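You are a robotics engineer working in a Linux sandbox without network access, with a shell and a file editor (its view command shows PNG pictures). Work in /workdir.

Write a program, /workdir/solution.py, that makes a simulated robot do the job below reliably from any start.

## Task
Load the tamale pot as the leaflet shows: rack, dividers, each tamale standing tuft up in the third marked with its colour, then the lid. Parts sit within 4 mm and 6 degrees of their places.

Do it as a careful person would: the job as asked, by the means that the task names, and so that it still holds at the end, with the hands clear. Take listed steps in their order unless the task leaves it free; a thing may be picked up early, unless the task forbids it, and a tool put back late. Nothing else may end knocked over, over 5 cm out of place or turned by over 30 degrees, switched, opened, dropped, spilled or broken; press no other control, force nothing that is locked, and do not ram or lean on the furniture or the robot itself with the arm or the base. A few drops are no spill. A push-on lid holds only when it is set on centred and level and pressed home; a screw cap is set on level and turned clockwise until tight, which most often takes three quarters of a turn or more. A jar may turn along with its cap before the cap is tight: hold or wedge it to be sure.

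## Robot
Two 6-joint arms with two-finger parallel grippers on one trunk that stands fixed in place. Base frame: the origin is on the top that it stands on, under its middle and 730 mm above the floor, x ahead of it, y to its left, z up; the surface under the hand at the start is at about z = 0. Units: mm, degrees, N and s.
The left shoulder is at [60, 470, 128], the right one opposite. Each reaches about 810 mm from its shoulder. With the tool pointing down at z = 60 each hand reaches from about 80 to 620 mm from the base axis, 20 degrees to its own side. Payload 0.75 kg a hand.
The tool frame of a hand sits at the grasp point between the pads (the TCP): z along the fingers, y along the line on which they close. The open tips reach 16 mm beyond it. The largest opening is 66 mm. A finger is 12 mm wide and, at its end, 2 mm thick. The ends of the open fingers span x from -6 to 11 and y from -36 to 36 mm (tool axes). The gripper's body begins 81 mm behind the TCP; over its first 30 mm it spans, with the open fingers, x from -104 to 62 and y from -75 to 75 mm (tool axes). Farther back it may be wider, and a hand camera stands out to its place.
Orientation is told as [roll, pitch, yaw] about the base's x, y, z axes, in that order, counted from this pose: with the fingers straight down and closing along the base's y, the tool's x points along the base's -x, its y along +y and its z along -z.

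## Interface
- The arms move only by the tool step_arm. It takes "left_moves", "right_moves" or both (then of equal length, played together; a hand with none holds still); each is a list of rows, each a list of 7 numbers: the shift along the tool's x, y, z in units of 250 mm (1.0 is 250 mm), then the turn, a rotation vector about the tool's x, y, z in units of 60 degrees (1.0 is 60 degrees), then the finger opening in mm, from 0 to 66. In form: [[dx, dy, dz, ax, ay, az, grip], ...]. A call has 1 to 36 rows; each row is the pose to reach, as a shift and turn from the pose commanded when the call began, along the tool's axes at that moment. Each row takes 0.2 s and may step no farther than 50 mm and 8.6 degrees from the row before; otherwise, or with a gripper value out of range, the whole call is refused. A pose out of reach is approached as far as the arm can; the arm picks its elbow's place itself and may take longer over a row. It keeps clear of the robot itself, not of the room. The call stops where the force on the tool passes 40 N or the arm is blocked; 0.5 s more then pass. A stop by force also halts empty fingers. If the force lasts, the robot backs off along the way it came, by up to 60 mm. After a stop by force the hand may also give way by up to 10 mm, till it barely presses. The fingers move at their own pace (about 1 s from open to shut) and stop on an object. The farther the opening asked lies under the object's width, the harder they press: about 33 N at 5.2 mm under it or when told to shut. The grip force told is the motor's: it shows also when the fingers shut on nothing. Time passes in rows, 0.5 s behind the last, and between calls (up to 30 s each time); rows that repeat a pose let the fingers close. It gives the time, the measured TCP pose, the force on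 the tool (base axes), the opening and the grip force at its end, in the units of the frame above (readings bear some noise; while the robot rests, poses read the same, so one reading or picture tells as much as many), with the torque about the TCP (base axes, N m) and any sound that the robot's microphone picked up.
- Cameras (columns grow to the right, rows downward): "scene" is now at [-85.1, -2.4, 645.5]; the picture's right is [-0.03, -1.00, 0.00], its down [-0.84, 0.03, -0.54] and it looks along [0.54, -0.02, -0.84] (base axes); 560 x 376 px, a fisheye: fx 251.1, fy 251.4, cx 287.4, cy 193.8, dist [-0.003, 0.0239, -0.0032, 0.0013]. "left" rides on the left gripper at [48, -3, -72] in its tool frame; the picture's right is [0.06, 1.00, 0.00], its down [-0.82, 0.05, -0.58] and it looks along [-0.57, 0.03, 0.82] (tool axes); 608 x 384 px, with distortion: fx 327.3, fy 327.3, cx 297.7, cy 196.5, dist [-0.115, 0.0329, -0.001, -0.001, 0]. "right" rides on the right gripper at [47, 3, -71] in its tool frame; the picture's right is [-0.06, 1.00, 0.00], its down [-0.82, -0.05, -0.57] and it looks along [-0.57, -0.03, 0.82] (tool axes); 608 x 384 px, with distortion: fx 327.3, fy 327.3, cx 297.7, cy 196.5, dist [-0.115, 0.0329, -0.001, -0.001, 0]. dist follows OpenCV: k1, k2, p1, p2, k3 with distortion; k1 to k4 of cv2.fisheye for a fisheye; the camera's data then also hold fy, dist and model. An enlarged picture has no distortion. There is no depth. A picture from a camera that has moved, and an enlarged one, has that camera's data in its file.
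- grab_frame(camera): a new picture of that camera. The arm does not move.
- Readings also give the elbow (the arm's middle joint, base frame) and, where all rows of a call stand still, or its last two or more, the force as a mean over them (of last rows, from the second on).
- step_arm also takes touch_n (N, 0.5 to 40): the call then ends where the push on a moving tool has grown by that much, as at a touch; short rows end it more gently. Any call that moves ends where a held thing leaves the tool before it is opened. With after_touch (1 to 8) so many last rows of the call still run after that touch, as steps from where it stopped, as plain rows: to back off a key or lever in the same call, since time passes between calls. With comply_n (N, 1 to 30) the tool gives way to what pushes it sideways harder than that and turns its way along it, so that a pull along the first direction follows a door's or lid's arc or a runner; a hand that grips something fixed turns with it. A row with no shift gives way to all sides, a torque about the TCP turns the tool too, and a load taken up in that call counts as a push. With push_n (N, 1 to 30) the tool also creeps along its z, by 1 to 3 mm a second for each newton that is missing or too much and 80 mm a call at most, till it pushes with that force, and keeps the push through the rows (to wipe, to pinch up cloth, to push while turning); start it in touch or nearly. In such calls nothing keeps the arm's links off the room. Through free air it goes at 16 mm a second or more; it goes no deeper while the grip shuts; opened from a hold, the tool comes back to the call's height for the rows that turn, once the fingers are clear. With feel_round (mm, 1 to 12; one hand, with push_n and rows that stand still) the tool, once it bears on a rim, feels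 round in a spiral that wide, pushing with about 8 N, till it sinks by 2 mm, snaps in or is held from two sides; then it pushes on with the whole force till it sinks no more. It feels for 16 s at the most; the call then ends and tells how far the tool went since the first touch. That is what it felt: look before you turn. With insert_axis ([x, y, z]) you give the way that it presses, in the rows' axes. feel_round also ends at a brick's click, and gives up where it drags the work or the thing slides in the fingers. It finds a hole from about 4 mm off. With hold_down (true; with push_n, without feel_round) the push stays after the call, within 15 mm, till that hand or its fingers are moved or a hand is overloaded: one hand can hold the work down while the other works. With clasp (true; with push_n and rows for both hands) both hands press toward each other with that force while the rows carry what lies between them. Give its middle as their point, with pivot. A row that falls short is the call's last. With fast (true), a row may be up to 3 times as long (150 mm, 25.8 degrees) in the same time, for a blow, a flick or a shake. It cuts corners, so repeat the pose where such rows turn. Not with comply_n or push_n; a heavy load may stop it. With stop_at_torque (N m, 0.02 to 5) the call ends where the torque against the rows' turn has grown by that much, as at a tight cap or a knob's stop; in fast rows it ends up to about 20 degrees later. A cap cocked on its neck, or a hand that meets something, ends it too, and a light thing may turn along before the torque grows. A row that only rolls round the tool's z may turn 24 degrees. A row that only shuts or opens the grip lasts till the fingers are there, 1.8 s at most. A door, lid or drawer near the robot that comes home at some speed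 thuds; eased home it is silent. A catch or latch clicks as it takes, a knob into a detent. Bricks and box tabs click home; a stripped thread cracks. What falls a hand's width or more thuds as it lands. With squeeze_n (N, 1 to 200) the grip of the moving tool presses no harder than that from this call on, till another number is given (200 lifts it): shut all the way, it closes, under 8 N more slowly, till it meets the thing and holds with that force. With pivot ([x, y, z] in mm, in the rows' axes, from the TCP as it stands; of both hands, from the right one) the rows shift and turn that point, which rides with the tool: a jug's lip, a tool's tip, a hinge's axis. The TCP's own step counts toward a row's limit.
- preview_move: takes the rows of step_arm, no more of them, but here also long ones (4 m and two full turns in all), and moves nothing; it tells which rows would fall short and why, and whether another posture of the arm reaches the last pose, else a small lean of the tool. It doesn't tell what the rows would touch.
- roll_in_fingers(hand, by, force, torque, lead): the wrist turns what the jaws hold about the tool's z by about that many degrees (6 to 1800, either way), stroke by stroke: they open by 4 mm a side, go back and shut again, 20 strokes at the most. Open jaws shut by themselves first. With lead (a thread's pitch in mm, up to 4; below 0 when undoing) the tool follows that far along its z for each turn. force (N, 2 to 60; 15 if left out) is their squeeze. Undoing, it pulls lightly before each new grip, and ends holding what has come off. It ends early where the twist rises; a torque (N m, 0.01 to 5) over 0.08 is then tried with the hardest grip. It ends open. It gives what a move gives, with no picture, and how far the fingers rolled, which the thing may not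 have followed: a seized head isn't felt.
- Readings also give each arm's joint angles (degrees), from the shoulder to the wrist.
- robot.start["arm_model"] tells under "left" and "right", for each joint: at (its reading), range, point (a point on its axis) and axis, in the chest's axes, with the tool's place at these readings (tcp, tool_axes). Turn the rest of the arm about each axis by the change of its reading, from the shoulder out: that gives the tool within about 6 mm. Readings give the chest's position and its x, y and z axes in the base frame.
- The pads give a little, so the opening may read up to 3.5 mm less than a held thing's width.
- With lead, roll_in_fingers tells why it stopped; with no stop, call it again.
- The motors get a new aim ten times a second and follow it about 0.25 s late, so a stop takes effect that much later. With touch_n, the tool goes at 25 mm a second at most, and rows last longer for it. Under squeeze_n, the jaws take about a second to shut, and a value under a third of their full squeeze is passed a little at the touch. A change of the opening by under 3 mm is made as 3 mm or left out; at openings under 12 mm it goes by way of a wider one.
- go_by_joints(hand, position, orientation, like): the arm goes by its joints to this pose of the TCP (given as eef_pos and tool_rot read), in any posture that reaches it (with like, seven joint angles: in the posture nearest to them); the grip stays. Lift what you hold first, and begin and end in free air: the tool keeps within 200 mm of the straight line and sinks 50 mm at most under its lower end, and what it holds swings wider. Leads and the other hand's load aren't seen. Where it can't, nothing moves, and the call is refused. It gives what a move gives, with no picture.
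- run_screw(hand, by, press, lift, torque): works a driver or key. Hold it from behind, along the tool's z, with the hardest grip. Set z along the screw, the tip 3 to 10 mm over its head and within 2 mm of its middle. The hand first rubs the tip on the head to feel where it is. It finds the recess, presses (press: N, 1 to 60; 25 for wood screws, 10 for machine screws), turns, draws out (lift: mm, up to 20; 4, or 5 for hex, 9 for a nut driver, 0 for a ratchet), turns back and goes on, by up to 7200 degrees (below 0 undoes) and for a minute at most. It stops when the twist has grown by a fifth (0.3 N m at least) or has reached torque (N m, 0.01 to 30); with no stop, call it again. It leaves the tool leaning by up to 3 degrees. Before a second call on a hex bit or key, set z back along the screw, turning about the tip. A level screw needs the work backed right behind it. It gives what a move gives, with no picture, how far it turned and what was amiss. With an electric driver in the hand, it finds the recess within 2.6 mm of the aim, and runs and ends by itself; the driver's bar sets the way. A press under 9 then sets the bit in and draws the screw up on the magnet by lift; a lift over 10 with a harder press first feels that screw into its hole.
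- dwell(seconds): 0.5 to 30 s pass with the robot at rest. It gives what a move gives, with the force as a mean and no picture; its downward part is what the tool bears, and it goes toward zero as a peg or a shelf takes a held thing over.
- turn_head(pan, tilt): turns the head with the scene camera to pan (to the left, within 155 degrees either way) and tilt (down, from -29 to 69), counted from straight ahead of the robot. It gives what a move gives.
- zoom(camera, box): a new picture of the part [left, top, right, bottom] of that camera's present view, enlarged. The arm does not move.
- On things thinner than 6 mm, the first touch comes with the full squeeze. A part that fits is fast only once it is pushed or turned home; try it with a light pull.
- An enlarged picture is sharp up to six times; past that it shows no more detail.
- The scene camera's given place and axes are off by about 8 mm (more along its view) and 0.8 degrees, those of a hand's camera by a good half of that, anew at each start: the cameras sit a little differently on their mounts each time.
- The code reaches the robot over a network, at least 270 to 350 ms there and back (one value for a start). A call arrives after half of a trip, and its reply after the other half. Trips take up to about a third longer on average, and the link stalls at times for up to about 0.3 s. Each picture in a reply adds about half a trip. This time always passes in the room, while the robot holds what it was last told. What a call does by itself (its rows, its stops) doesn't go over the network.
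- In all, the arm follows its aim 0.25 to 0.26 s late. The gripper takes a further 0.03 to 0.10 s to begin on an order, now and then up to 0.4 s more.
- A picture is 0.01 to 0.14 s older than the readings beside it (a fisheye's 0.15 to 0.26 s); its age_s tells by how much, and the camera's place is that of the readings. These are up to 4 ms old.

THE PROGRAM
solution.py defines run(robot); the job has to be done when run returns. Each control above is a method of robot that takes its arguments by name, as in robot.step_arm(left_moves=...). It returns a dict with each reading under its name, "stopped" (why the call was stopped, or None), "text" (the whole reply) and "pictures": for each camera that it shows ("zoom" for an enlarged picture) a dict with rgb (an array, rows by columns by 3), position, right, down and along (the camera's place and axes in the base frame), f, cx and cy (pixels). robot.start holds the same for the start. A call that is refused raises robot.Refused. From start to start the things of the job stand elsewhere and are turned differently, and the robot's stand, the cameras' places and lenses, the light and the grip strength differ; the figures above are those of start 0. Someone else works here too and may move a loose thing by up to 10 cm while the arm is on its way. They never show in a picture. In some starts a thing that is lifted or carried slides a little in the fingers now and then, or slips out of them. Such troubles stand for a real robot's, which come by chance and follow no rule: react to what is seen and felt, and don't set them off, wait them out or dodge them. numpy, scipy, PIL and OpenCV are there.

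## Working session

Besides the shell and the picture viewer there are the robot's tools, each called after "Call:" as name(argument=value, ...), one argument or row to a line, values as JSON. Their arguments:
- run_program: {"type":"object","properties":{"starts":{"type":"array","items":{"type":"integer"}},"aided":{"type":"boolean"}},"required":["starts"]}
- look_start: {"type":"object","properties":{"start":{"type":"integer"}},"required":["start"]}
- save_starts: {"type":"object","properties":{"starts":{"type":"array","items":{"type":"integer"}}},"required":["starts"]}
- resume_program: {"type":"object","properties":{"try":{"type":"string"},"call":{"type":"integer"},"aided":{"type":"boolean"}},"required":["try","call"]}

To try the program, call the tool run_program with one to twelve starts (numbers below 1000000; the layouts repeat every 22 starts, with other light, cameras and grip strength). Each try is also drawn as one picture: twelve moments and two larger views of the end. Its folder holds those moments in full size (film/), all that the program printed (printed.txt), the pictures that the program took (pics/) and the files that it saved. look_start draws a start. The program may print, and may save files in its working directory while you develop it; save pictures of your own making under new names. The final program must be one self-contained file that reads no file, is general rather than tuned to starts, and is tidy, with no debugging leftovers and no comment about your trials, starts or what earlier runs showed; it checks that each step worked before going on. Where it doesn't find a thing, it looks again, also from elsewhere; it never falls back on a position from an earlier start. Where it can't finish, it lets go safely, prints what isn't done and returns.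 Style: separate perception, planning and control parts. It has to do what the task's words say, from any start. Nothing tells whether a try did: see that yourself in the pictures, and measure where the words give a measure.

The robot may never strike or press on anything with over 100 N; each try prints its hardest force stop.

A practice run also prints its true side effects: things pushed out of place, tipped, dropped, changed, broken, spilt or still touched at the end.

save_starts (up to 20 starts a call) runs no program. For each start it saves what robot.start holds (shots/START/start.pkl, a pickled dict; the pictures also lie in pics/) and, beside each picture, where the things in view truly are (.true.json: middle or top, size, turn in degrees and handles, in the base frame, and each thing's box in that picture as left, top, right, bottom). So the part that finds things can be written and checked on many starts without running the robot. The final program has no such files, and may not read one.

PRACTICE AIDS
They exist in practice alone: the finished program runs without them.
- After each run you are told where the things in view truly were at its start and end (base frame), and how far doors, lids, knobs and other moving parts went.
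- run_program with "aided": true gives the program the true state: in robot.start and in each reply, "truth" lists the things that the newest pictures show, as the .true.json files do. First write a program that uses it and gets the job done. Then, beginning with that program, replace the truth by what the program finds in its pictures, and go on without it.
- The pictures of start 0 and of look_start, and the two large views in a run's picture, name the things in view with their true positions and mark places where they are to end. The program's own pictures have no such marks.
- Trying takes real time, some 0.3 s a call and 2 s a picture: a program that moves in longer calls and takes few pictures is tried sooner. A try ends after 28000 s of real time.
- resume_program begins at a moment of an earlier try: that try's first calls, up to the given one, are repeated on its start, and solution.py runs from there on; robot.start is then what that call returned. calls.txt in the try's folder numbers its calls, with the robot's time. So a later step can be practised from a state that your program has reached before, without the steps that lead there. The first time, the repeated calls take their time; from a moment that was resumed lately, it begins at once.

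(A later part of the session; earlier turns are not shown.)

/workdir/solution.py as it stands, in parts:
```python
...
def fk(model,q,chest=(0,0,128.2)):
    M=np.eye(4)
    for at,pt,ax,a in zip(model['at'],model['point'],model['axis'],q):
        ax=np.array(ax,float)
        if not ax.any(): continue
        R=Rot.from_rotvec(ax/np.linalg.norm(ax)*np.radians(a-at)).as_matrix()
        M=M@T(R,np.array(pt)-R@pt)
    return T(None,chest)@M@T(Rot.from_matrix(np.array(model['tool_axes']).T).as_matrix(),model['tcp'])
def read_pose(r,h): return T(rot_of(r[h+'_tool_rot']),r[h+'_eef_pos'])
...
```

View /tmp/m.png

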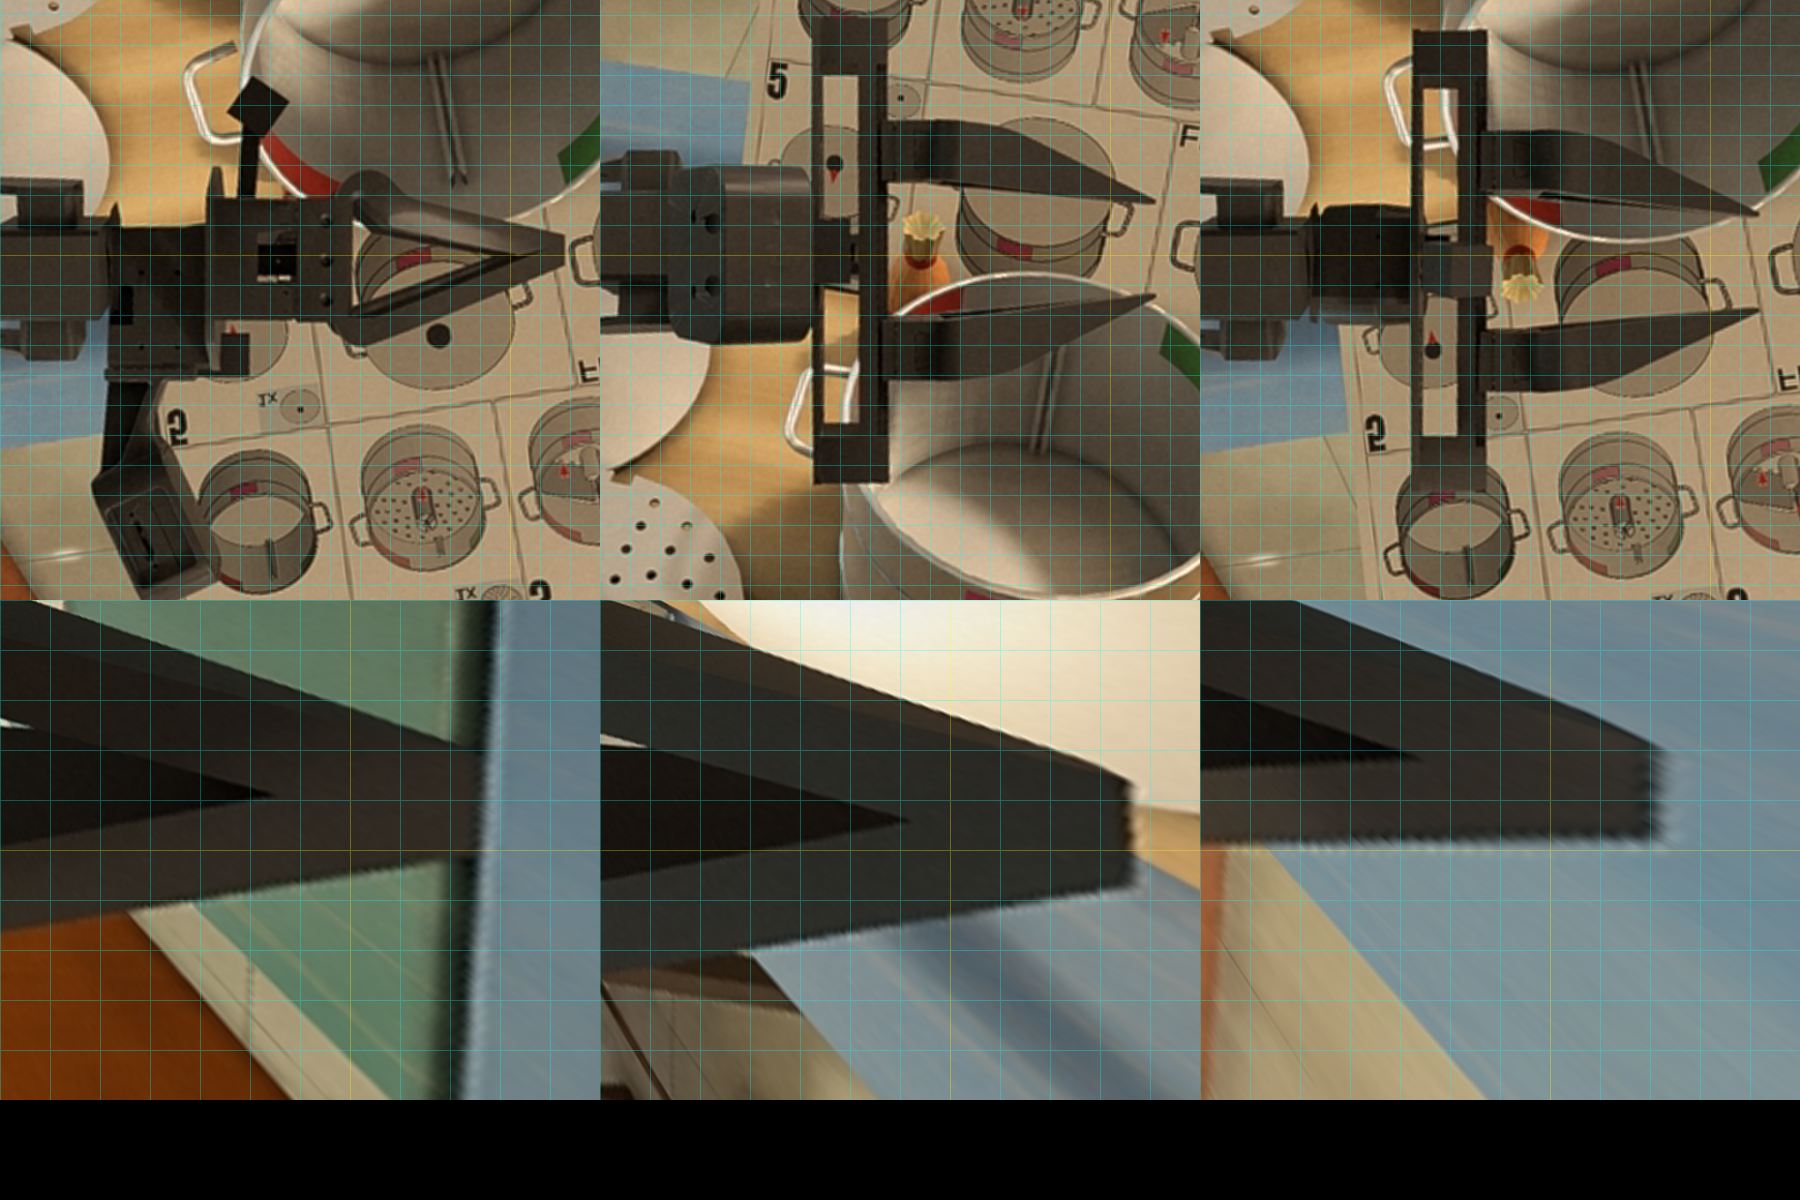

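```bash
cd /workdir; df -h . | tail -1; mkdir -p src; cat > src/00_head.py <<'EOF'
"""Load the tamale pot: rack, three dividers, nine tamales, lid.

The file has five parts: geometry, perception, planning, control and the job.
Lengths are in mm and angles in degrees; a pose is a 4 x 4 matrix in the base frame.
"""
import itertools
from dataclasses import dataclass, field

import cv2
import numpy as np
from scipy import ndimage
from scipy.optimize import least_squares
from scipy.spatial import cKDTree
from scipy.spatial.transform import Rotation

# Sizes of the parts. A part's frame stands on its underside, with z up. The x axis of the pot
# points away from the pink mark, at a rail; that of the rack points at a notch.
COLOURS = ("pink", "red", "green")
THIRDS = (0.0, 120.0, 240.0)
BOARD_SIZE, BOARD_TOP = (360.0, 780.0), 9.0
POT_INNER, POT_OUTER, POT_HEIGHT, POT_FLOOR = 90.0, 94.0, 142.0, 2.0
MARK_LOW, MARK_HIGH = 115.0, 139.0
MARK_INSIDE, MARK_OUTSIDE = (89.7, 26.0), (92.3, 14.0)    # radius, half of the angle spanned
RACK_RADIUS, RACK_DECK, RACK_HEIGHT, HUB_RADIUS = 88.0, 26.0, 108.0, 16.0
HOLE_RINGS, HOLE_SPAN, HOLE_RADIUS = ((30.0, 2), (46.0, 4), (61.0, 5), (76.0, 6)), 104.0, 2.75
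DIVIDER_LENGTH, DIVIDER_HEIGHT, DIVIDER_THICKNESS = 83.0, 98.0, 2.0
TAMALE_PROFILE = np.array([(0, 16), (7, 18.5), (30, 19.3), (45, 19.3), (55, 18.3), (67, 16), (73, 13),
                           (77, 9), (82, 8.5), (100, 11.5)], float)    # height, radius
TAMALE_BANDS = ((36.0, 41.0, 20.3), (77.0, 82.0, 9.2))                 # lower edge, upper edge, radius
TAMALE_HEIGHT, TAMALE_RADIUS = 100.0, 19.5
LID_RADIUS, LID_HEIGHT, KNOB_RADIUS, KNOB_LOW = 95.0, 43.0, 15.0, 29.0


class Trouble(Exception):
    """A step did not work out."""


EOF
cat > src/10_geom.py <<'EOF'
# ======================================================================================
# Geometry
# ======================================================================================

inv = np.linalg.inv
FINGERS_DOWN = np.diag([-1.0, 1.0, -1.0])
UP = np.array([0.0, 0.0, 1.0])


def norm(v):
    return np.linalg.norm(v, axis=-1)


def unit(v):
    return v / np.maximum(norm(v), 1e-9)[..., None]


def wrap(angle, period=360.0):
    return (angle + period / 2) % period - period / 2


def polar(radius, angle, z=0.0):
    a = np.radians(angle)
    return np.stack(np.broadcast_arrays(radius * np.cos(a), radius * np.sin(a), z), axis=-1)


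def bearing(v):
    return np.degrees(np.arctan2(v[..., 1], v[..., 0]))


def grid(*axes):
    """All combinations of the given values, one to a row."""
    return np.stack(np.meshgrid(*axes, indexing="ij"), axis=-1).reshape(-1, len(axes)).astype(float)


def shift(x, y=None, z=None):
    offset = np.asarray(x, float) if y is None else np.stack(np.broadcast_arrays(x, y, z), axis=-1)
    pose = np.tile(np.eye(4), offset.shape[:-1] + (1, 1))
    pose[..., :3, 3] = offset
    return pose


def turn(axis, angle):
    a = np.radians(np.asarray(angle, float))
    i, j = {"x": (1, 2), "y": (2, 0), "z": (0, 1)}[axis]
    pose = np.tile(np.eye(4), a.shape + (1, 1))
    pose[..., i, i] = pose[..., j, j] = np.cos(a)
    pose[..., j, i] = np.sin(a)
    pose[..., i, j] = -np.sin(a)
    return pose


def make_pose(rotation, position=(0, 0, 0)):
    pose = shift(position)
    pose[..., :3, :3] = rotation
    return pose


def upright(position, yaw=0.0):
    return shift(position) @ turn("z", yaw)


def pointing(heading, lean, spin=0.0):
    """Tool orientation: fingers down, their tips swung by `lean` towards `heading`."""
    return turn("z", heading) @ turn("y", -np.asarray(lean)) @ turn("z", spin) @ make_pose(FINGERS_DOWN)


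def from_step(step):
    """The pose of a shift and a rotation vector."""
    return make_pose(Rotation.from_rotvec(step[..., 3:], degrees=True).as_matrix(), step[..., :3])


def to_step(pose):
    return np.concatenate([pose[..., :3, 3], Rotation.from_matrix(pose[..., :3, :3]).as_rotvec(degrees=True)], -1)


def apply(pose, points):
    return np.asarray(points, float) @ np.swapaxes(pose[..., :3, :3], -1, -2) + (
        pose[..., None, :3, 3] if pose.ndim > 2 else pose[:3, 3])


def place_of(pose):
    return pose[..., :3, 3]


def yaw_of(pose):
    return bearing(pose[..., :3, 0])


def tilt_of(pose):
    return np.degrees(np.arccos(np.clip(pose[..., 2, 2], -1, 1)))


def blend(first, last, shares):
    """Poses on the straight way from one pose to another."""
    return first @ from_step(np.outer(shares, to_step(inv(first) @ last)))


class Chain:
    """Kinematics of one arm. Joints: waist, shoulder, elbow, forearm roll, wrist, tool roll."""

    USED = [0, 1, 3, 4, 5, 6]

    def __init__(self, model, chest):
        at, points, axes, self.limits = (np.array(model[key], float)[self.USED]
                                         for key in ("at", "point", "axis", "range"))
        shoulder, elbow, wrist, tcp = points[1], points[2], points[4], np.array(model["tcp"])
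        self.shoulder = shoulder + chest
        self.upper, self.fore, self.tool = norm(elbow - shoulder), norm(wrist - elbow), norm(tcp - wrist)
        self.signs = np.sign([axes[0][2], 1, 1, axes[3] @ (wrist - elbow), 1, axes[5] @ (tcp - wrist)])
        ahead = polar(1.0, self.signs[0] * at[0])
        self.crook = np.degrees(np.arctan2((elbow - shoulder) @ ahead, (elbow - shoulder)[2])) - at[1]
        self.flange = np.eye(4)
        roll = bearing(self.pose(at)[:3, :3].T @ model["tool_axes"][0])
        self.flange = turn("z", 90 * round(roll / 90))

    def links(self, joints):
        """The elbow's place, the wrist's place and the tool's pose."""
        q = np.moveaxis(joints * self.signs, -1, 0)
        waist = turn("z", q[0])
        forearm = waist @ turn("y", q[1] + q[2])
        elbow = self.shoulder + self.upper * (waist @ turn("y", q[1] + self.crook))[..., :3, 2]
        wrist = elbow + self.fore * forearm[..., :3, 2]
        tool = forearm @ turn("z", q[3]) @ turn("y", q[4]) @ turn("z", q[5]) @ self.flange
        tool[..., :3, 3] = wrist + self.tool * tool[..., :3, 2]
        return elbow, wrist, tool

    def pose(self, joints):
        return self.links(joints)[2]

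    def joints(self, pose):
        """The elbow-up joint angles for a tool pose; out of reach, the arm is stretched."""
        span = place_of(pose) - self.tool * pose[..., :3, 2] - self.shoulder
        length, waist = norm(span), bearing(span)

        def corner(a, b, opposite):
            return np.degrees(np.arccos(np.clip((a * a + b * b - opposite ** 2) / (2 * a * b), -1, 1)))

        upper = np.degrees(np.arccos(span[..., 2] / length)) - corner(self.upper, length, self.fore)
        fore = upper + 180 - corner(self.upper, self.fore, length)
        rest = turn("y", -fore) @ turn("z", -waist) @ pose @ self.flange.T
        roll, spin = bearing(rest[..., :3, 2]), bearing(rest[..., 2, :3] * [-1, 1, 1])
        shoulder = upper - self.crook
        return np.stack([waist, shoulder, fore - shoulder, roll, tilt_of(rest), spin], -1) * self.signs

    def slack(self, joints):
        """Degrees left to the nearest joint limit, to a stretched elbow or to a straight wrist."""
        to_limit = np.minimum(joints - self.limits[:, 0], self.limits[:, 1] - joints).min(-1) - 5
        return np.minimum(to_limit, np.minimum(joints[..., 2] - self.crook - 22, joints[..., 4] - 15))


EOF
cat > src/20_view.py <<'EOF'
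# ======================================================================================
# Perception: pictures, and fitting a model to them
# ======================================================================================

def told_pose(picture):
    axes = np.column_stack([picture["right"], picture["down"], picture["along"]])
    return make_pose(Rotation.from_matrix(axes).as_matrix(), picture["position"])


class View:
    """A picture with its lens and the pose of its camera (x right, y down, z ahead)."""

    def __init__(self, camera, picture, pose):
        self.camera, self.pose, self.told = camera, pose, told_pose(picture)
        self.rgb = picture["rgb"].astype(np.float32)
        self.size = np.array(self.rgb.shape[1::-1])
        self.focal = np.array([picture["f"], picture.get("fy", picture["f"])])
        self.centre = np.array([picture["cx"], picture["cy"]])
        self.lens, self.dist = picture.get("model"), picture.get("dist")

    def project(self, points):
        """Pixels of points in the base frame; far off the picture for what lies behind the camera."""
        x, y, z = np.moveaxis((points - place_of(self.pose)) @ self.pose[:3, :3], -1, 0)
        if self.lens == "fisheye":
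            r = np.hypot(x, y) + 1e-9
            angle = np.arctan2(r, z)
            scale = angle * np.polyval([*self.dist[::-1], 1], angle ** 2) / r
            x, y = x * scale, y * scale
        else:
            x, y = x / np.maximum(z, 1e-3), y / np.maximum(z, 1e-3)
            if self.lens is not None:
                k1, k2, p1, p2, k3 = self.dist
                r2 = np.minimum(x * x + y * y, 4.0)
                scale = np.polyval([k3, k2, k1, 1], r2)
                x, y = (x * scale + 2 * p1 * x * y + p2 * (r2 + 2 * x * x),
                        y * scale + 2 * p2 * x * y + p1 * (r2 + 2 * y * y))
        return np.clip(np.stack([x, y], -1) * self.focal + self.centre, -1e4, 1e4)

    def shows(self, pixels, border=1):
        return ((pixels >= border) & (pixels <= self.size - 1 - border)).all(-1)

    def towards(self, points):
        return unit(place_of(self.pose) - points)

    def scale(self, point):
        """Pixels to the millimetre at a point."""
        across = unit(np.cross(self.towards(point), self.pose[:3, 1]))
        return norm(self.project(point + across) - self.project(point))


def sample(image, pixels, outside=0.0):
    """Interpolated values of an image at an array of pixel positions."""
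    flat = pixels.reshape(-1, 2).astype(np.float32)
    padded = np.resize(flat, (-(-max(len(flat), 1) // 1024), 1024, 2))
    values = cv2.remap(image, padded, None, cv2.INTER_LINEAR, borderValue=(outside,) * 4)
    return values.reshape(-1, *image.shape[2:])[:len(flat)].reshape(pixels.shape[:-1] + image.shape[2:])


def smooth(image, sigma):
    return cv2.GaussianBlur(image, (0, 0), sigma)


def ramp(value, low, high):
    return np.clip((value - low) / (high - low), 0, 1)


def hue_and_saturation(rgb):
    hsv = cv2.cvtColor(smooth(rgb, 0.8) + 4, cv2.COLOR_RGB2HSV)
    return hsv[..., 0], hsv[..., 1]


def hue_near(hue, middle, half, soft=6.0):
    return ramp(np.abs(wrap(hue - middle)), half + soft, half)


class Plan:
    """A horizontal plane, cut into cells, onto which pictures are laid for searching."""

    def __init__(self, low, high, height, cell):
        self.cell = cell
        axes = [np.arange(a, b + cell / 2, cell) for a, b in zip(low, high)]
        self.points = grid(*axes, [height]).reshape(len(axes[0]), len(axes[1]), 3)

    def lay(self, view, image):
        return sample(image, view.project(self.points))

    def gather(self, layer, offsets):
        """For each cell, the mean of a layer at the given horizontal offsets from it."""
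        steps = np.round(offsets[:, :2] / self.cell).astype(int)
        half = np.abs(steps).max()
        kernel = np.zeros((2 * half + 1,) * 2, np.float32)
        np.add.at(kernel, tuple((steps + half).T), 1 / len(steps))
        return cv2.filter2D(layer.astype(np.float32), -1, kernel, borderType=cv2.BORDER_CONSTANT)

    def best(self, score):
        index = np.unravel_index(score.argmax(), score.shape)
        return score[index], self.points[index]

    def peaks(self, score, least, apart):
        tops = (score == ndimage.maximum_filter(score, int(2 * apart / self.cell) + 1)) & (score > least)
        order = np.argsort(-score[tops])
        return list(zip(score[tops][order], self.points[tops][order]))


@dataclass
class Matches:
    """Model points, the pixels where they were seen, and the directions in which that was measured."""
    view: View
    points: np.ndarray
    pixels: np.ndarray
    normals: np.ndarray

    def misses(self, pose):
        return ((self.view.project(apply(pose, self.points)) - self.pixels) * self.normals).sum(-1)


def match_edges(view, pose, image, points, along, outward, reach, least, signed=True):
    """Look across a model's edges for the place where the image falls off outwards.

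    `along` and `outward` are directions at the points, `reach` is in pixels and `least` is the
    smallest slope that counts. Unless `signed`, a rise counts like a fall.
    """
    pixels, ahead, beyond = (view.project(apply(pose, points + d)) for d in (0, 0.3 * along, 0.3 * outward))
    normals = unit(ahead - pixels)[:, ::-1] * [1, -1]
    normals *= np.sign(((beyond - pixels) * normals).sum(-1))[:, None]
    steps = np.arange(-reach - 1, reach + 1.1, 0.5)
    profile = sample(image, pixels[:, None] + steps[:, None] * normals[:, None])
    slope = -ndimage.gaussian_filter1d(profile, 2.0, axis=1, order=1, mode="nearest") * 2
    if not signed:
        slope = norm(slope) if slope.ndim == 3 else np.abs(slope)
    at = (slope * (1 - 0.4 * (steps / steps[-1]) ** 2))[:, 1:-1].argmax(1) + 1
    before, top, after = (slope[np.arange(len(at)), at + k] for k in (-1, 0, 1))
    bend = np.minimum(before - 2 * top + after, -1e-6)
    offset = steps[at] + 0.25 * (before - after) / bend
    found = pixels + offset[:, None] * normals
    keep = (top > least) & (np.abs(offset - steps[at]) < 1) & view.shows(found, 3) & view.shows(pixels, 3)
    return Matches(view, points[keep], found[keep], normals[keep])


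@dataclass
class Fit:
    pose: np.ndarray
    information: np.ndarray
    support: int


def fit_pose(guess, spread, match, reaches):
    """Fit a pose to pictures. `match(pose, reach)` gives lists of Matches, in ever narrower reaches.

    `spread` tells how far the guess may be off along and about its own axes.
    """
    prior = np.diag(1 / np.array(spread, float) ** 2)
    nudges = from_step(0.01 * np.eye(6))
    step, information, support = np.zeros(6), prior, 0
    for reach in reaches:
        found = match(guess @ from_step(step), reach)
        if sum(len(m.points) for m in found) < 6:
            return Fit(guess @ from_step(step), prior, 0)
        for tolerance in np.maximum(reach * np.array([1.0, 0.5, 0.3, 0.2]), 0.5):
            pose = guess @ from_step(step)
            misses = np.concatenate([m.misses(pose) for m in found])
            slopes = np.array([np.concatenate([m.misses(pose @ n) for m in found]) - misses for n in nudges]).T / 0.01
            weighted = slopes.T / (1 + (misses / tolerance) ** 2) ** 1.5 / tolerance ** 2
            information = weighted @ slopes + prior
            step = step - np.linalg.solve(information, weighted @ misses + prior @ step)
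        support = int((np.abs(misses) < max(1.2, 0.4 * reach)).sum())
    return Fit(guess @ from_step(step), information, support)


EOF
cat > src/22_pot.py <<'EOF'
# ======================================================================================
# Perception: the pot, and the calibration of cameras and arms on it
# ======================================================================================

MARK_HUES = {"pink": (335.0, 12.0), "red": (5.0, 9.0), "green": (115.0, 25.0)}


def mark_maps(view):
    """For each colour, how well every pixel fits a pot mark or a tamale's band."""
    hue, saturation = hue_and_saturation(view.rgb)
    return {colour: hue_near(hue, *MARK_HUES[colour]) * ramp(saturation, 0.25, 0.45) for colour in COLOURS}


def find_pot(view, near, radius, yaws, orders):
    """Search for the three marks. Gives the pot's rough pose and the angle of each colour's third."""
    plan = Plan(near[:2] - radius - 100, near[:2] + radius + 100, BOARD_TOP + (MARK_LOW + MARK_HIGH) / 2, 3.0)
    layers = {colour: smooth(plan.lay(view, image), 1.0) for colour, image in mark_maps(view).items()}
    best = (0.0, None, None)
    for yaw, thirds in itertools.product(yaws, orders):
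        arcs = [plan.gather(layers[colour], polar(POT_INNER, yaw + angle + np.linspace(-22, 22, 23)))
                for colour, angle in thirds.items()]
        score, place = plan.best(np.sqrt(np.maximum(arcs, 0)).sum(0))
        if score > best[0]:
            best = (score, upright([*place[:2], BOARD_TOP], yaw), thirds)
    return best[1:] if best[0] > 1.3 else (None, None)


def mark_outline(middle, radius, half):
    """Points round a mark, with the directions along its edge and out of it."""
    across, heights = middle + np.linspace(-half + 1.5, half - 1.5, int(half)), np.linspace(MARK_LOW + 2, MARK_HIGH - 2, 11)
    parts = []
    for height, sign in ((MARK_LOW, -1), (MARK_HIGH, 1)):
        parts.append((polar(radius, across, height), polar(1.0, across + 90), np.tile(sign * UP, (len(across), 1))))
    for sign in (-1, 1):
        angles = np.full(len(heights), middle + sign * half)
        parts.append((polar(radius, angles, heights), np.tile(UP, (len(heights), 1)), polar(sign, angles + 90)))
    return [np.concatenate(part) for part in zip(*parts)]


def over_rim(points, eye):
    """Whether points in the pot can be seen from the eye; both are in the pot's frame."""
    share = (POT_HEIGHT - points[:, 2]) / (eye[2] - points[:, 2])
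    return norm((points + share[:, None] * (eye - points))[:, :2]) < POT_INNER - 1


def fit_pot(view, guess, thirds, rough):
    """The pot's pose from the edges of its marks; the guess may be `rough` mm off."""
    red, green, blue = np.moveaxis(view.rgb, -1, 0)
    signals = {"pink": (red + blue) / 2 - green, "red": red - 1.3 * green + 0.3 * blue, "green": green - (red + blue) / 2}
    maps = mark_maps(view)

    def match(pose, reach):
        found, eye = [], place_of(inv(pose) @ view.pose)
        for (colour, middle), size in itertools.product(thirds.items(), (MARK_INSIDE, MARK_OUTSIDE)):
            points, along, outward = mark_outline(middle, *size)
            facing = (unit(points * [1, 1, 0]) * unit(eye - points)).sum(-1)
            seen = (facing < -0.25) & over_rim(points, eye) if size is MARK_INSIDE else facing > 0.25
            if size is MARK_OUTSIDE:
                seen &= points[:, 2] < MARK_HIGH
            m = match_edges(view, pose, signals[colour], points[seen], along[seen], outward[seen], reach, 1.5)
            keep = sample(maps[colour], m.pixels - 3 * m.normals) > 0.4
            found.append(Matches(view, m.points[keep], m.pixels[keep], m.normals[keep]))
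        return found

    first = rough * view.scale(apply(guess, [0, 0, MARK_LOW]))
    reaches = np.maximum(first * np.array([1, 1, 0.7, 0.5, 0.3, 0.2, 0.1, 0.1]), 3)
    lifted = shift(0, 0, MARK_LOW)
    fit = fit_pose(guess @ lifted, [20, 20, 20, 5, 5, 5], lambda pose, reach: [
        Matches(view, m.points - place_of(lifted), m.pixels, m.normals) for m in match(pose @ inv(lifted), reach)], reaches)
    return fit


class Calibration:
    """Errors of the joints' readings and of the cameras' mounts, solved from sightings of the pot."""

    PRIORS = {"scene": [5, 5, 7, 0.6, 0.6, 0.6],
              "left": [4, 4, 4, 0.35, 0.35, 0.35, 2, 2, 2, 3, 3, 3],
              "right": [4, 4, 4, 0.35, 0.35, 0.35, 2, 2, 2, 3, 3, 3],
              "pot": [30, 30, 1, 0.01, 0.01, 10]}
    NOISE = np.diag([0.25, 0.25, 0.25, 0.08, 0.08, 0.08]) ** 2

    def __init__(self, chains, mounts):
        self.chains, self.mounts = chains, mounts
        self.errors = {name: np.zeros(len(spread)) for name, spread in self.PRIORS.items()}
        self.first_pot, self.sightings = np.eye(4), []

    @property
    def pot(self):
        return self.first_pot @ from_step(self.errors["pot"])

    def offsets(self, hand):
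        return self.errors[hand][6:]

    def mount(self, hand):
        return self.mounts[hand] @ from_step(self.errors[hand][:6])

    def camera_pose(self, camera, told):
        if camera == "scene":
            return told @ from_step(self.errors[camera])
        chain = self.chains[camera]
        return chain.pose(chain.joints(told @ inv(self.mounts[camera])) + self.offsets(camera)) @ self.mount(camera)

    def add(self, view, fit):
        weight = np.linalg.cholesky(inv(4 * inv(fit.information) + self.NOISE)).T
        self.sightings.append((view.camera, view.told, inv(fit.pose) @ view.pose, weight))

    def misfits(self):
        marks = self.pot @ shift(0, 0, MARK_LOW)
        return np.array([weight @ to_step(seen @ inv(self.camera_pose(camera, told)) @ marks)
                         for camera, told, seen, weight in self.sightings])

    def solve(self):
        spreads = np.concatenate(list(self.PRIORS.values()))
        cuts = np.cumsum([len(spread) for spread in self.PRIORS.values()])[:-1]

        def residuals(scaled):
            self.errors = dict(zip(self.PRIORS, np.split(scaled * spreads, cuts)))
            misfits = self.misfits()
            return np.concatenate([(misfits / (1 + (norm(misfits)[:, None] / 5) ** 2) ** 0.25).ravel(), scaled])

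        start = np.concatenate(list(self.errors.values())) / spreads
        residuals(least_squares(residuals, start, method="lm", ftol=1e-4).x)


EOF
cat > src/60_ctrl.py <<'EOF'
# ======================================================================================
# Control
# ======================================================================================

def read_pose(readings, hand):
    angles = Rotation.from_euler("xyz", readings[f"{hand}_tool_rot"], degrees=True)
    return make_pose(angles.as_matrix() @ FINGERS_DOWN, readings[f"{hand}_eef_pos"])


class Arm:
    """Moves one arm along true joint angles, making up for reading errors, sag and friction."""

    # How far a joint's aim has to lead it, when it turns the negative and the positive way.
    LEADS = np.array([[-0.18, -1.0, -0.8, -0.17, -0.3, -0.22], [0.18, -0.25, -0.15, 0.17, 0.25, 0.22]])
    ROW_TURN = 7.5

    def __init__(self, robot, name, calibration):
        self.robot, self.name, self.calibration = robot, name, calibration
        self.chain = calibration.chains[name]
        self.leads, self.lead = self.LEADS.copy(), self.LEADS.mean(0)
        self.aim = None
        self.note(robot.start)
        self.opening = self.width

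    def note(self, readings):
        self.read = self.chain.joints(read_pose(readings, self.name))
        self.width = readings[f"{self.name}_grip_width"]
        self.grip_force = readings[f"{self.name}_grasp_force"]

    @property
    def joints(self):
        return self.read + self.calibration.offsets(self.name)

    @property
    def pose(self):
        return self.chain.pose(self.joints)

    def anchor(self):
        """Aim at the place where the arm is, so that the aim is known. The tool has to be free."""
        aim = self.chain.pose(self.read + self.lead)
        angles = Rotation.from_matrix(aim[:3, :3] @ FINGERS_DOWN).as_euler("xyz", degrees=True)
        self.note(self.robot.go_by_joints(hand=self.name, position=place_of(aim).tolist(), orientation=angles.tolist(),
                                          like=np.insert(self.read, 2, 0.0).tolist()))
        self.aim = aim

    def send(self, aims, **options):
        for first in range(0, len(aims), 36):
            part = aims[first:first + 36]
            rows = [[*step, self.opening] for step in (to_step(inv(self.aim) @ part) / np.repeat([250, 60], 3)).tolist()]
            readings = self.robot.step_arm(**{f"{self.name}_moves": rows}, **options)
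            self.note(readings)
            self.aim = part[-1]
            if readings["stopped"]:
                self.aim = self.chain.pose(self.read + self.lead)
                raise Trouble(f"the {self.name} arm was stopped: {readings['stopped']}")

    def follow(self, path, speed):
        """Pass through a dense list of joint angles, at up to `speed` mm a second, easing in and out."""
        wanted = np.asarray(path) - self.calibration.offsets(self.name)
        aims, reached = [self.chain.joints(self.aim)], self.read.copy()
        ways = np.zeros(6, int)
        for joints in wanted:
            moves = np.abs(joints - reached) > 0.04
            ways = np.where(moves, joints > reached, ways)
            aims.append(np.where(moves, joints + self.leads[ways, np.arange(6)], aims[-1]))
            reached = np.where(moves, joints, reached)
        aims, before = np.array(aims), self.read
        poses = self.chain.pose(aims)
        steps = to_step(inv(poses[:-1]) @ poses[1:])
        cost = np.max([norm(steps[:, :3]) / (0.2 * speed), norm(steps[:, 3:]) / self.ROW_TURN,
                       np.abs(np.diff(aims, axis=0)).max(1) / 9], axis=0)
        gone = np.concatenate([[0], np.cumsum(cost + 1e-6)])
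        count = int(np.ceil(gone[-1] + 1.5)) if gone[-1] > 1 else 1
        pace = np.minimum(np.minimum(np.arange(1, count + 1), np.arange(count, 0, -1)) / 2.2, 1)
        marks = gone[-1] * np.cumsum(pace) / pace.sum()
        self.send(self.chain.pose(np.column_stack([np.interp(marks, gone, column) for column in aims.T])))
        self.lead = aims[-1] - self.read
        usual = (np.abs(self.read - before) > 0.3) & (np.abs(self.lead - self.leads[ways, np.arange(6)]) < 0.9)
        self.leads[ways[usual], usual] += 0.5 * (self.lead[usual] - self.leads[ways[usual], usual])

    def grip(self, opening, **options):
        self.opening = float(opening)
        self.send(np.array([self.aim] * 2), **options)


class Eyes:
    """Takes pictures and gives them their calibrated poses."""

    def __init__(self, robot, calibration):
        self.robot, self.calibration = robot, calibration
        self.scene = None

    def view(self, camera, picture):
        return View(camera, picture, self.calibration.camera_pose(camera, told_pose(picture)))

    def look(self, camera):
        view = self.view(camera, self.robot.grab_frame(camera=camera)["pictures"][camera])
        if camera == "scene":
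            self.scene = view
        return view

    def zoom(self, point, span):
        """An enlarged scene picture, about `span` mm wide at a point."""
        self.scene.pose = self.calibration.camera_pose("scene", self.scene.told)
        point = np.asarray(point, float)
        half = min(span / 2 * self.scene.scale(point), self.scene.size.min() / 2 - 1)
        middle = np.clip(self.scene.project(point), half, self.scene.size - half)
        box = np.round([*(middle - half), *(middle + half)]).astype(int).tolist()
        return self.view("scene", self.robot.zoom(camera="scene", box=box)["pictures"]["zoom"])


EOF
cat > dev/harness.py <<'EOF'

# ---- development harness (not part of the final program) ----
import pickle, time, traceback, os
LOG = dict(views=[], notes=[])
class Spy:
    def __init__(self, robot):
        self._r = robot; self.start = robot.start; self.Refused = robot.Refused; self.truth = {}; self.n = 0; self.clock = 0; self.last = robot.start
    def __getattr__(self, name):
        f = getattr(self._r, name)
        def call(**kw):
            self.n += 1
            r = f(**kw)
            if 'clock' in r: self.clock = r['clock']; self.last = r
            if r.get('pictures'):
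                self.truth = r.get('truth')
                for k, p in r['pictures'].items():
                    q = dict(p); ok, q['rgb'] = cv2.imencode('.png', p['rgb'])
                    LOG['views'].append(dict(n=self.n, camera=kw.get('camera'), kind=k, pic=q, truth=r.get('truth'), tag=LOG.get('tag'), extra=LOG.pop('extra', None),
                                             width={h: self.last[h + '_grip_width'] for h in ('left', 'right')}))
            if r.get('stopped'): print('   [call %d stopped: %s]' % (self.n, r['stopped']))
            for line in r['text'].split('\n'):
                if any(w in line for w in ('sound', 'heard', 'microphone', 'short')): print('   [call %d: %s]' % (self.n, line))
            return r
        return call
def dump():
    with open('log.pkl', 'wb') as f: pickle.dump(LOG, f)
np.set_printoptions(suppress=True, linewidth=200, precision=2)
EOF
cat > dev/e5.py <<'EOF'
def run(robot):
    robot=Spy(robot); s=robot.start; LOG['start']={k:v for k,v in s.items()}
    try: work(robot,s)
    finally: dump()
def work(robot,s):
    hands=('left','right')
    chains={h:Chain(s['arm_model'][h],np.array(s['chest position'])) for h in hands}
    mounts={h:inv(read_pose(s,h))@told_pose(s['pictures'][h]) for h in hands}
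    cal=Calibration(chains,mounts); eyes=Eyes(robot,cal); arms={h:Arm(robot,h,cal) for h in hands}
    def goto(a,M,speed=220):
        a.follow(np.linspace(a.joints,a.chain.joints(M),30)[1:],speed)
    def park(h):
        sg=1 if h=='left' else -1
        goto(arms[h],shift(300,sg*560,340)@pointing(sg*20,10))
    for h,a in arms.items():
        print(h,a.read,s[h+'_joint angles']); a.anchor(); print(a.read); park(h)
    robot.turn_head(pan=0,tilt=64)
    LOG['tag']='wide'; v=eyes.look('scene')
    LOG['tag']='tile'
    for x,y in [(430,300),(200,260),(450,-330),(230,-330),(60,-250),(100,0),(330,-150),(480,0)]: eyes.zoom([x,y,50],380)
    LOG['tag']='pot'; eyes.zoom([332,-2,130],270)
    for h,a in arms.items():
        sg=1 if h=='left' else -1
        for az,lean,spin,d in [(60,15,0,230),(60,12,65,190),(60,12,-65,190),(85,35,-20,240),(35,35,20,240),(60,0,0,300),(60,25,0,150),(60,28,100,230),(60,28,-100,230)]:
            R=pointing(-sg*az,lean,-sg*spin); C=R@mounts[h]
            M=shift(np.array([332,-2,135])-apply(C,np.array([0,-0.3,1])*d))@R
            M[2,3]=max(M[2,3],225)
            q=a.chain.joints(M)
            if a.chain.slack(q)<0: print('skip',az,lean,spin,d,q); continue
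            goto(a,M); print(h,place_of(M),a.lead,place_of(a.pose)-place_of(M)); eyes.look(h)
        LOG['tag']='misc'
        spots=[(250,230,0),(430,310,0),(440,110,0),(140,120,0)] if h=='left' else [(420,-60,0),(400,-240,0),(400,-400,0),(230,-280,0),(150,-100,0),(200,-450,0),(70,-260,0)]
        for x,y,z in spots:
            az=bearing(np.array([x,y])-a.chain.shoulder[:2]); lean=20 if x>300 else 0
            M=shift(x,y,210 if abs(y)<200 and x>300 else 185)@pointing(az,lean)
            goto(a,shift(0,0,50)@M); goto(a,M); print(h,place_of(M),a.lead,place_of(a.pose)-place_of(M)); eyes.look(h); goto(a,shift(0,0,50)@M)
        park(h); LOG['tag']='pot'
EOF
cat > dev/build.sh <<'EOF'
#!/bin/bash
cd /workdir
cat src/*.py > dev/core.py
if [ -n "$1" ]; then cat dev/core.py dev/harness.py dev/$1.py > solution.py; else cp dev/core.py solution.py; fi
python3 -c "import solution"
EOF
chmod +x dev/build.sh; dev/build.sh e5; python3 - <<'EOF'
import sys,pickle; sys.path.insert(0,'dev')
from core import *
np.set_printoptions(suppress=True,precision=2)
for n in (0,9):
  s=pickle.load(open(f'shots/{n}/start.pkl','rb'))
  for h in ('left','right'):
    c=Chain(s['arm_model'][h],np.array(s['chest position'])); q=c.joints(read_pose(s,h))
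    print(c.upper,c.fore,c.tool,c.crook,c.signs,q,s[h+'_joint angles'],to_step(inv(c.pose(q))@read_pose(s,h)))
EOF
```

```text
/dev/vda        252G  1.8G   80G   3% /
305.8554397096772 300.0052166213114 199.71985379525992 11.234755060574031 [-1.  1.  1. -1.  1. -1.] [  0.18  -2.5   80.5   -0.1  102.8    0.06] [0.2, -2.5, 0.0, 80.5, -0.1, 102.9, 0.0] [ 0. -0. -0.  0.  0. -0.]
305.84157663731725 300.0136330235678 199.81971874667423 11.223419579494237 [1. 1. 1. 1. 1. 1.] [ -1.79  -9.54  87.11  -0.13 103.23  -1.72] [-1.9, -9.5, 0.0, 87.0, -0.1, 103.3, -1.8] [-0.  0.  0.  0. -0. -0.]
305.88607356334484 299.9983499954625 199.73309690684718 11.230594991527667 [-1.  1.  1. -1.  1. -1.] [ 62.58  36.91  26.58   0.03 117.54  62.19] [62.6, 36.9, 0.0, 26.5, 0.1, 117.6, 62.2] [-0. -0.  0.  0. -0.  0.]
305.9194338383882 300.04196373174204 199.71064067795686 11.213274674805122 [1. 1. 1. 1. 1. 1.] [ 37.13  -6.8   81.56  -0.23 105.78  37.07] [37.1, -6.8, 0.0, 81.5, -0.2, 105.8, 37.0] [ 0. -0. -0. -0. -0.  0.]
```

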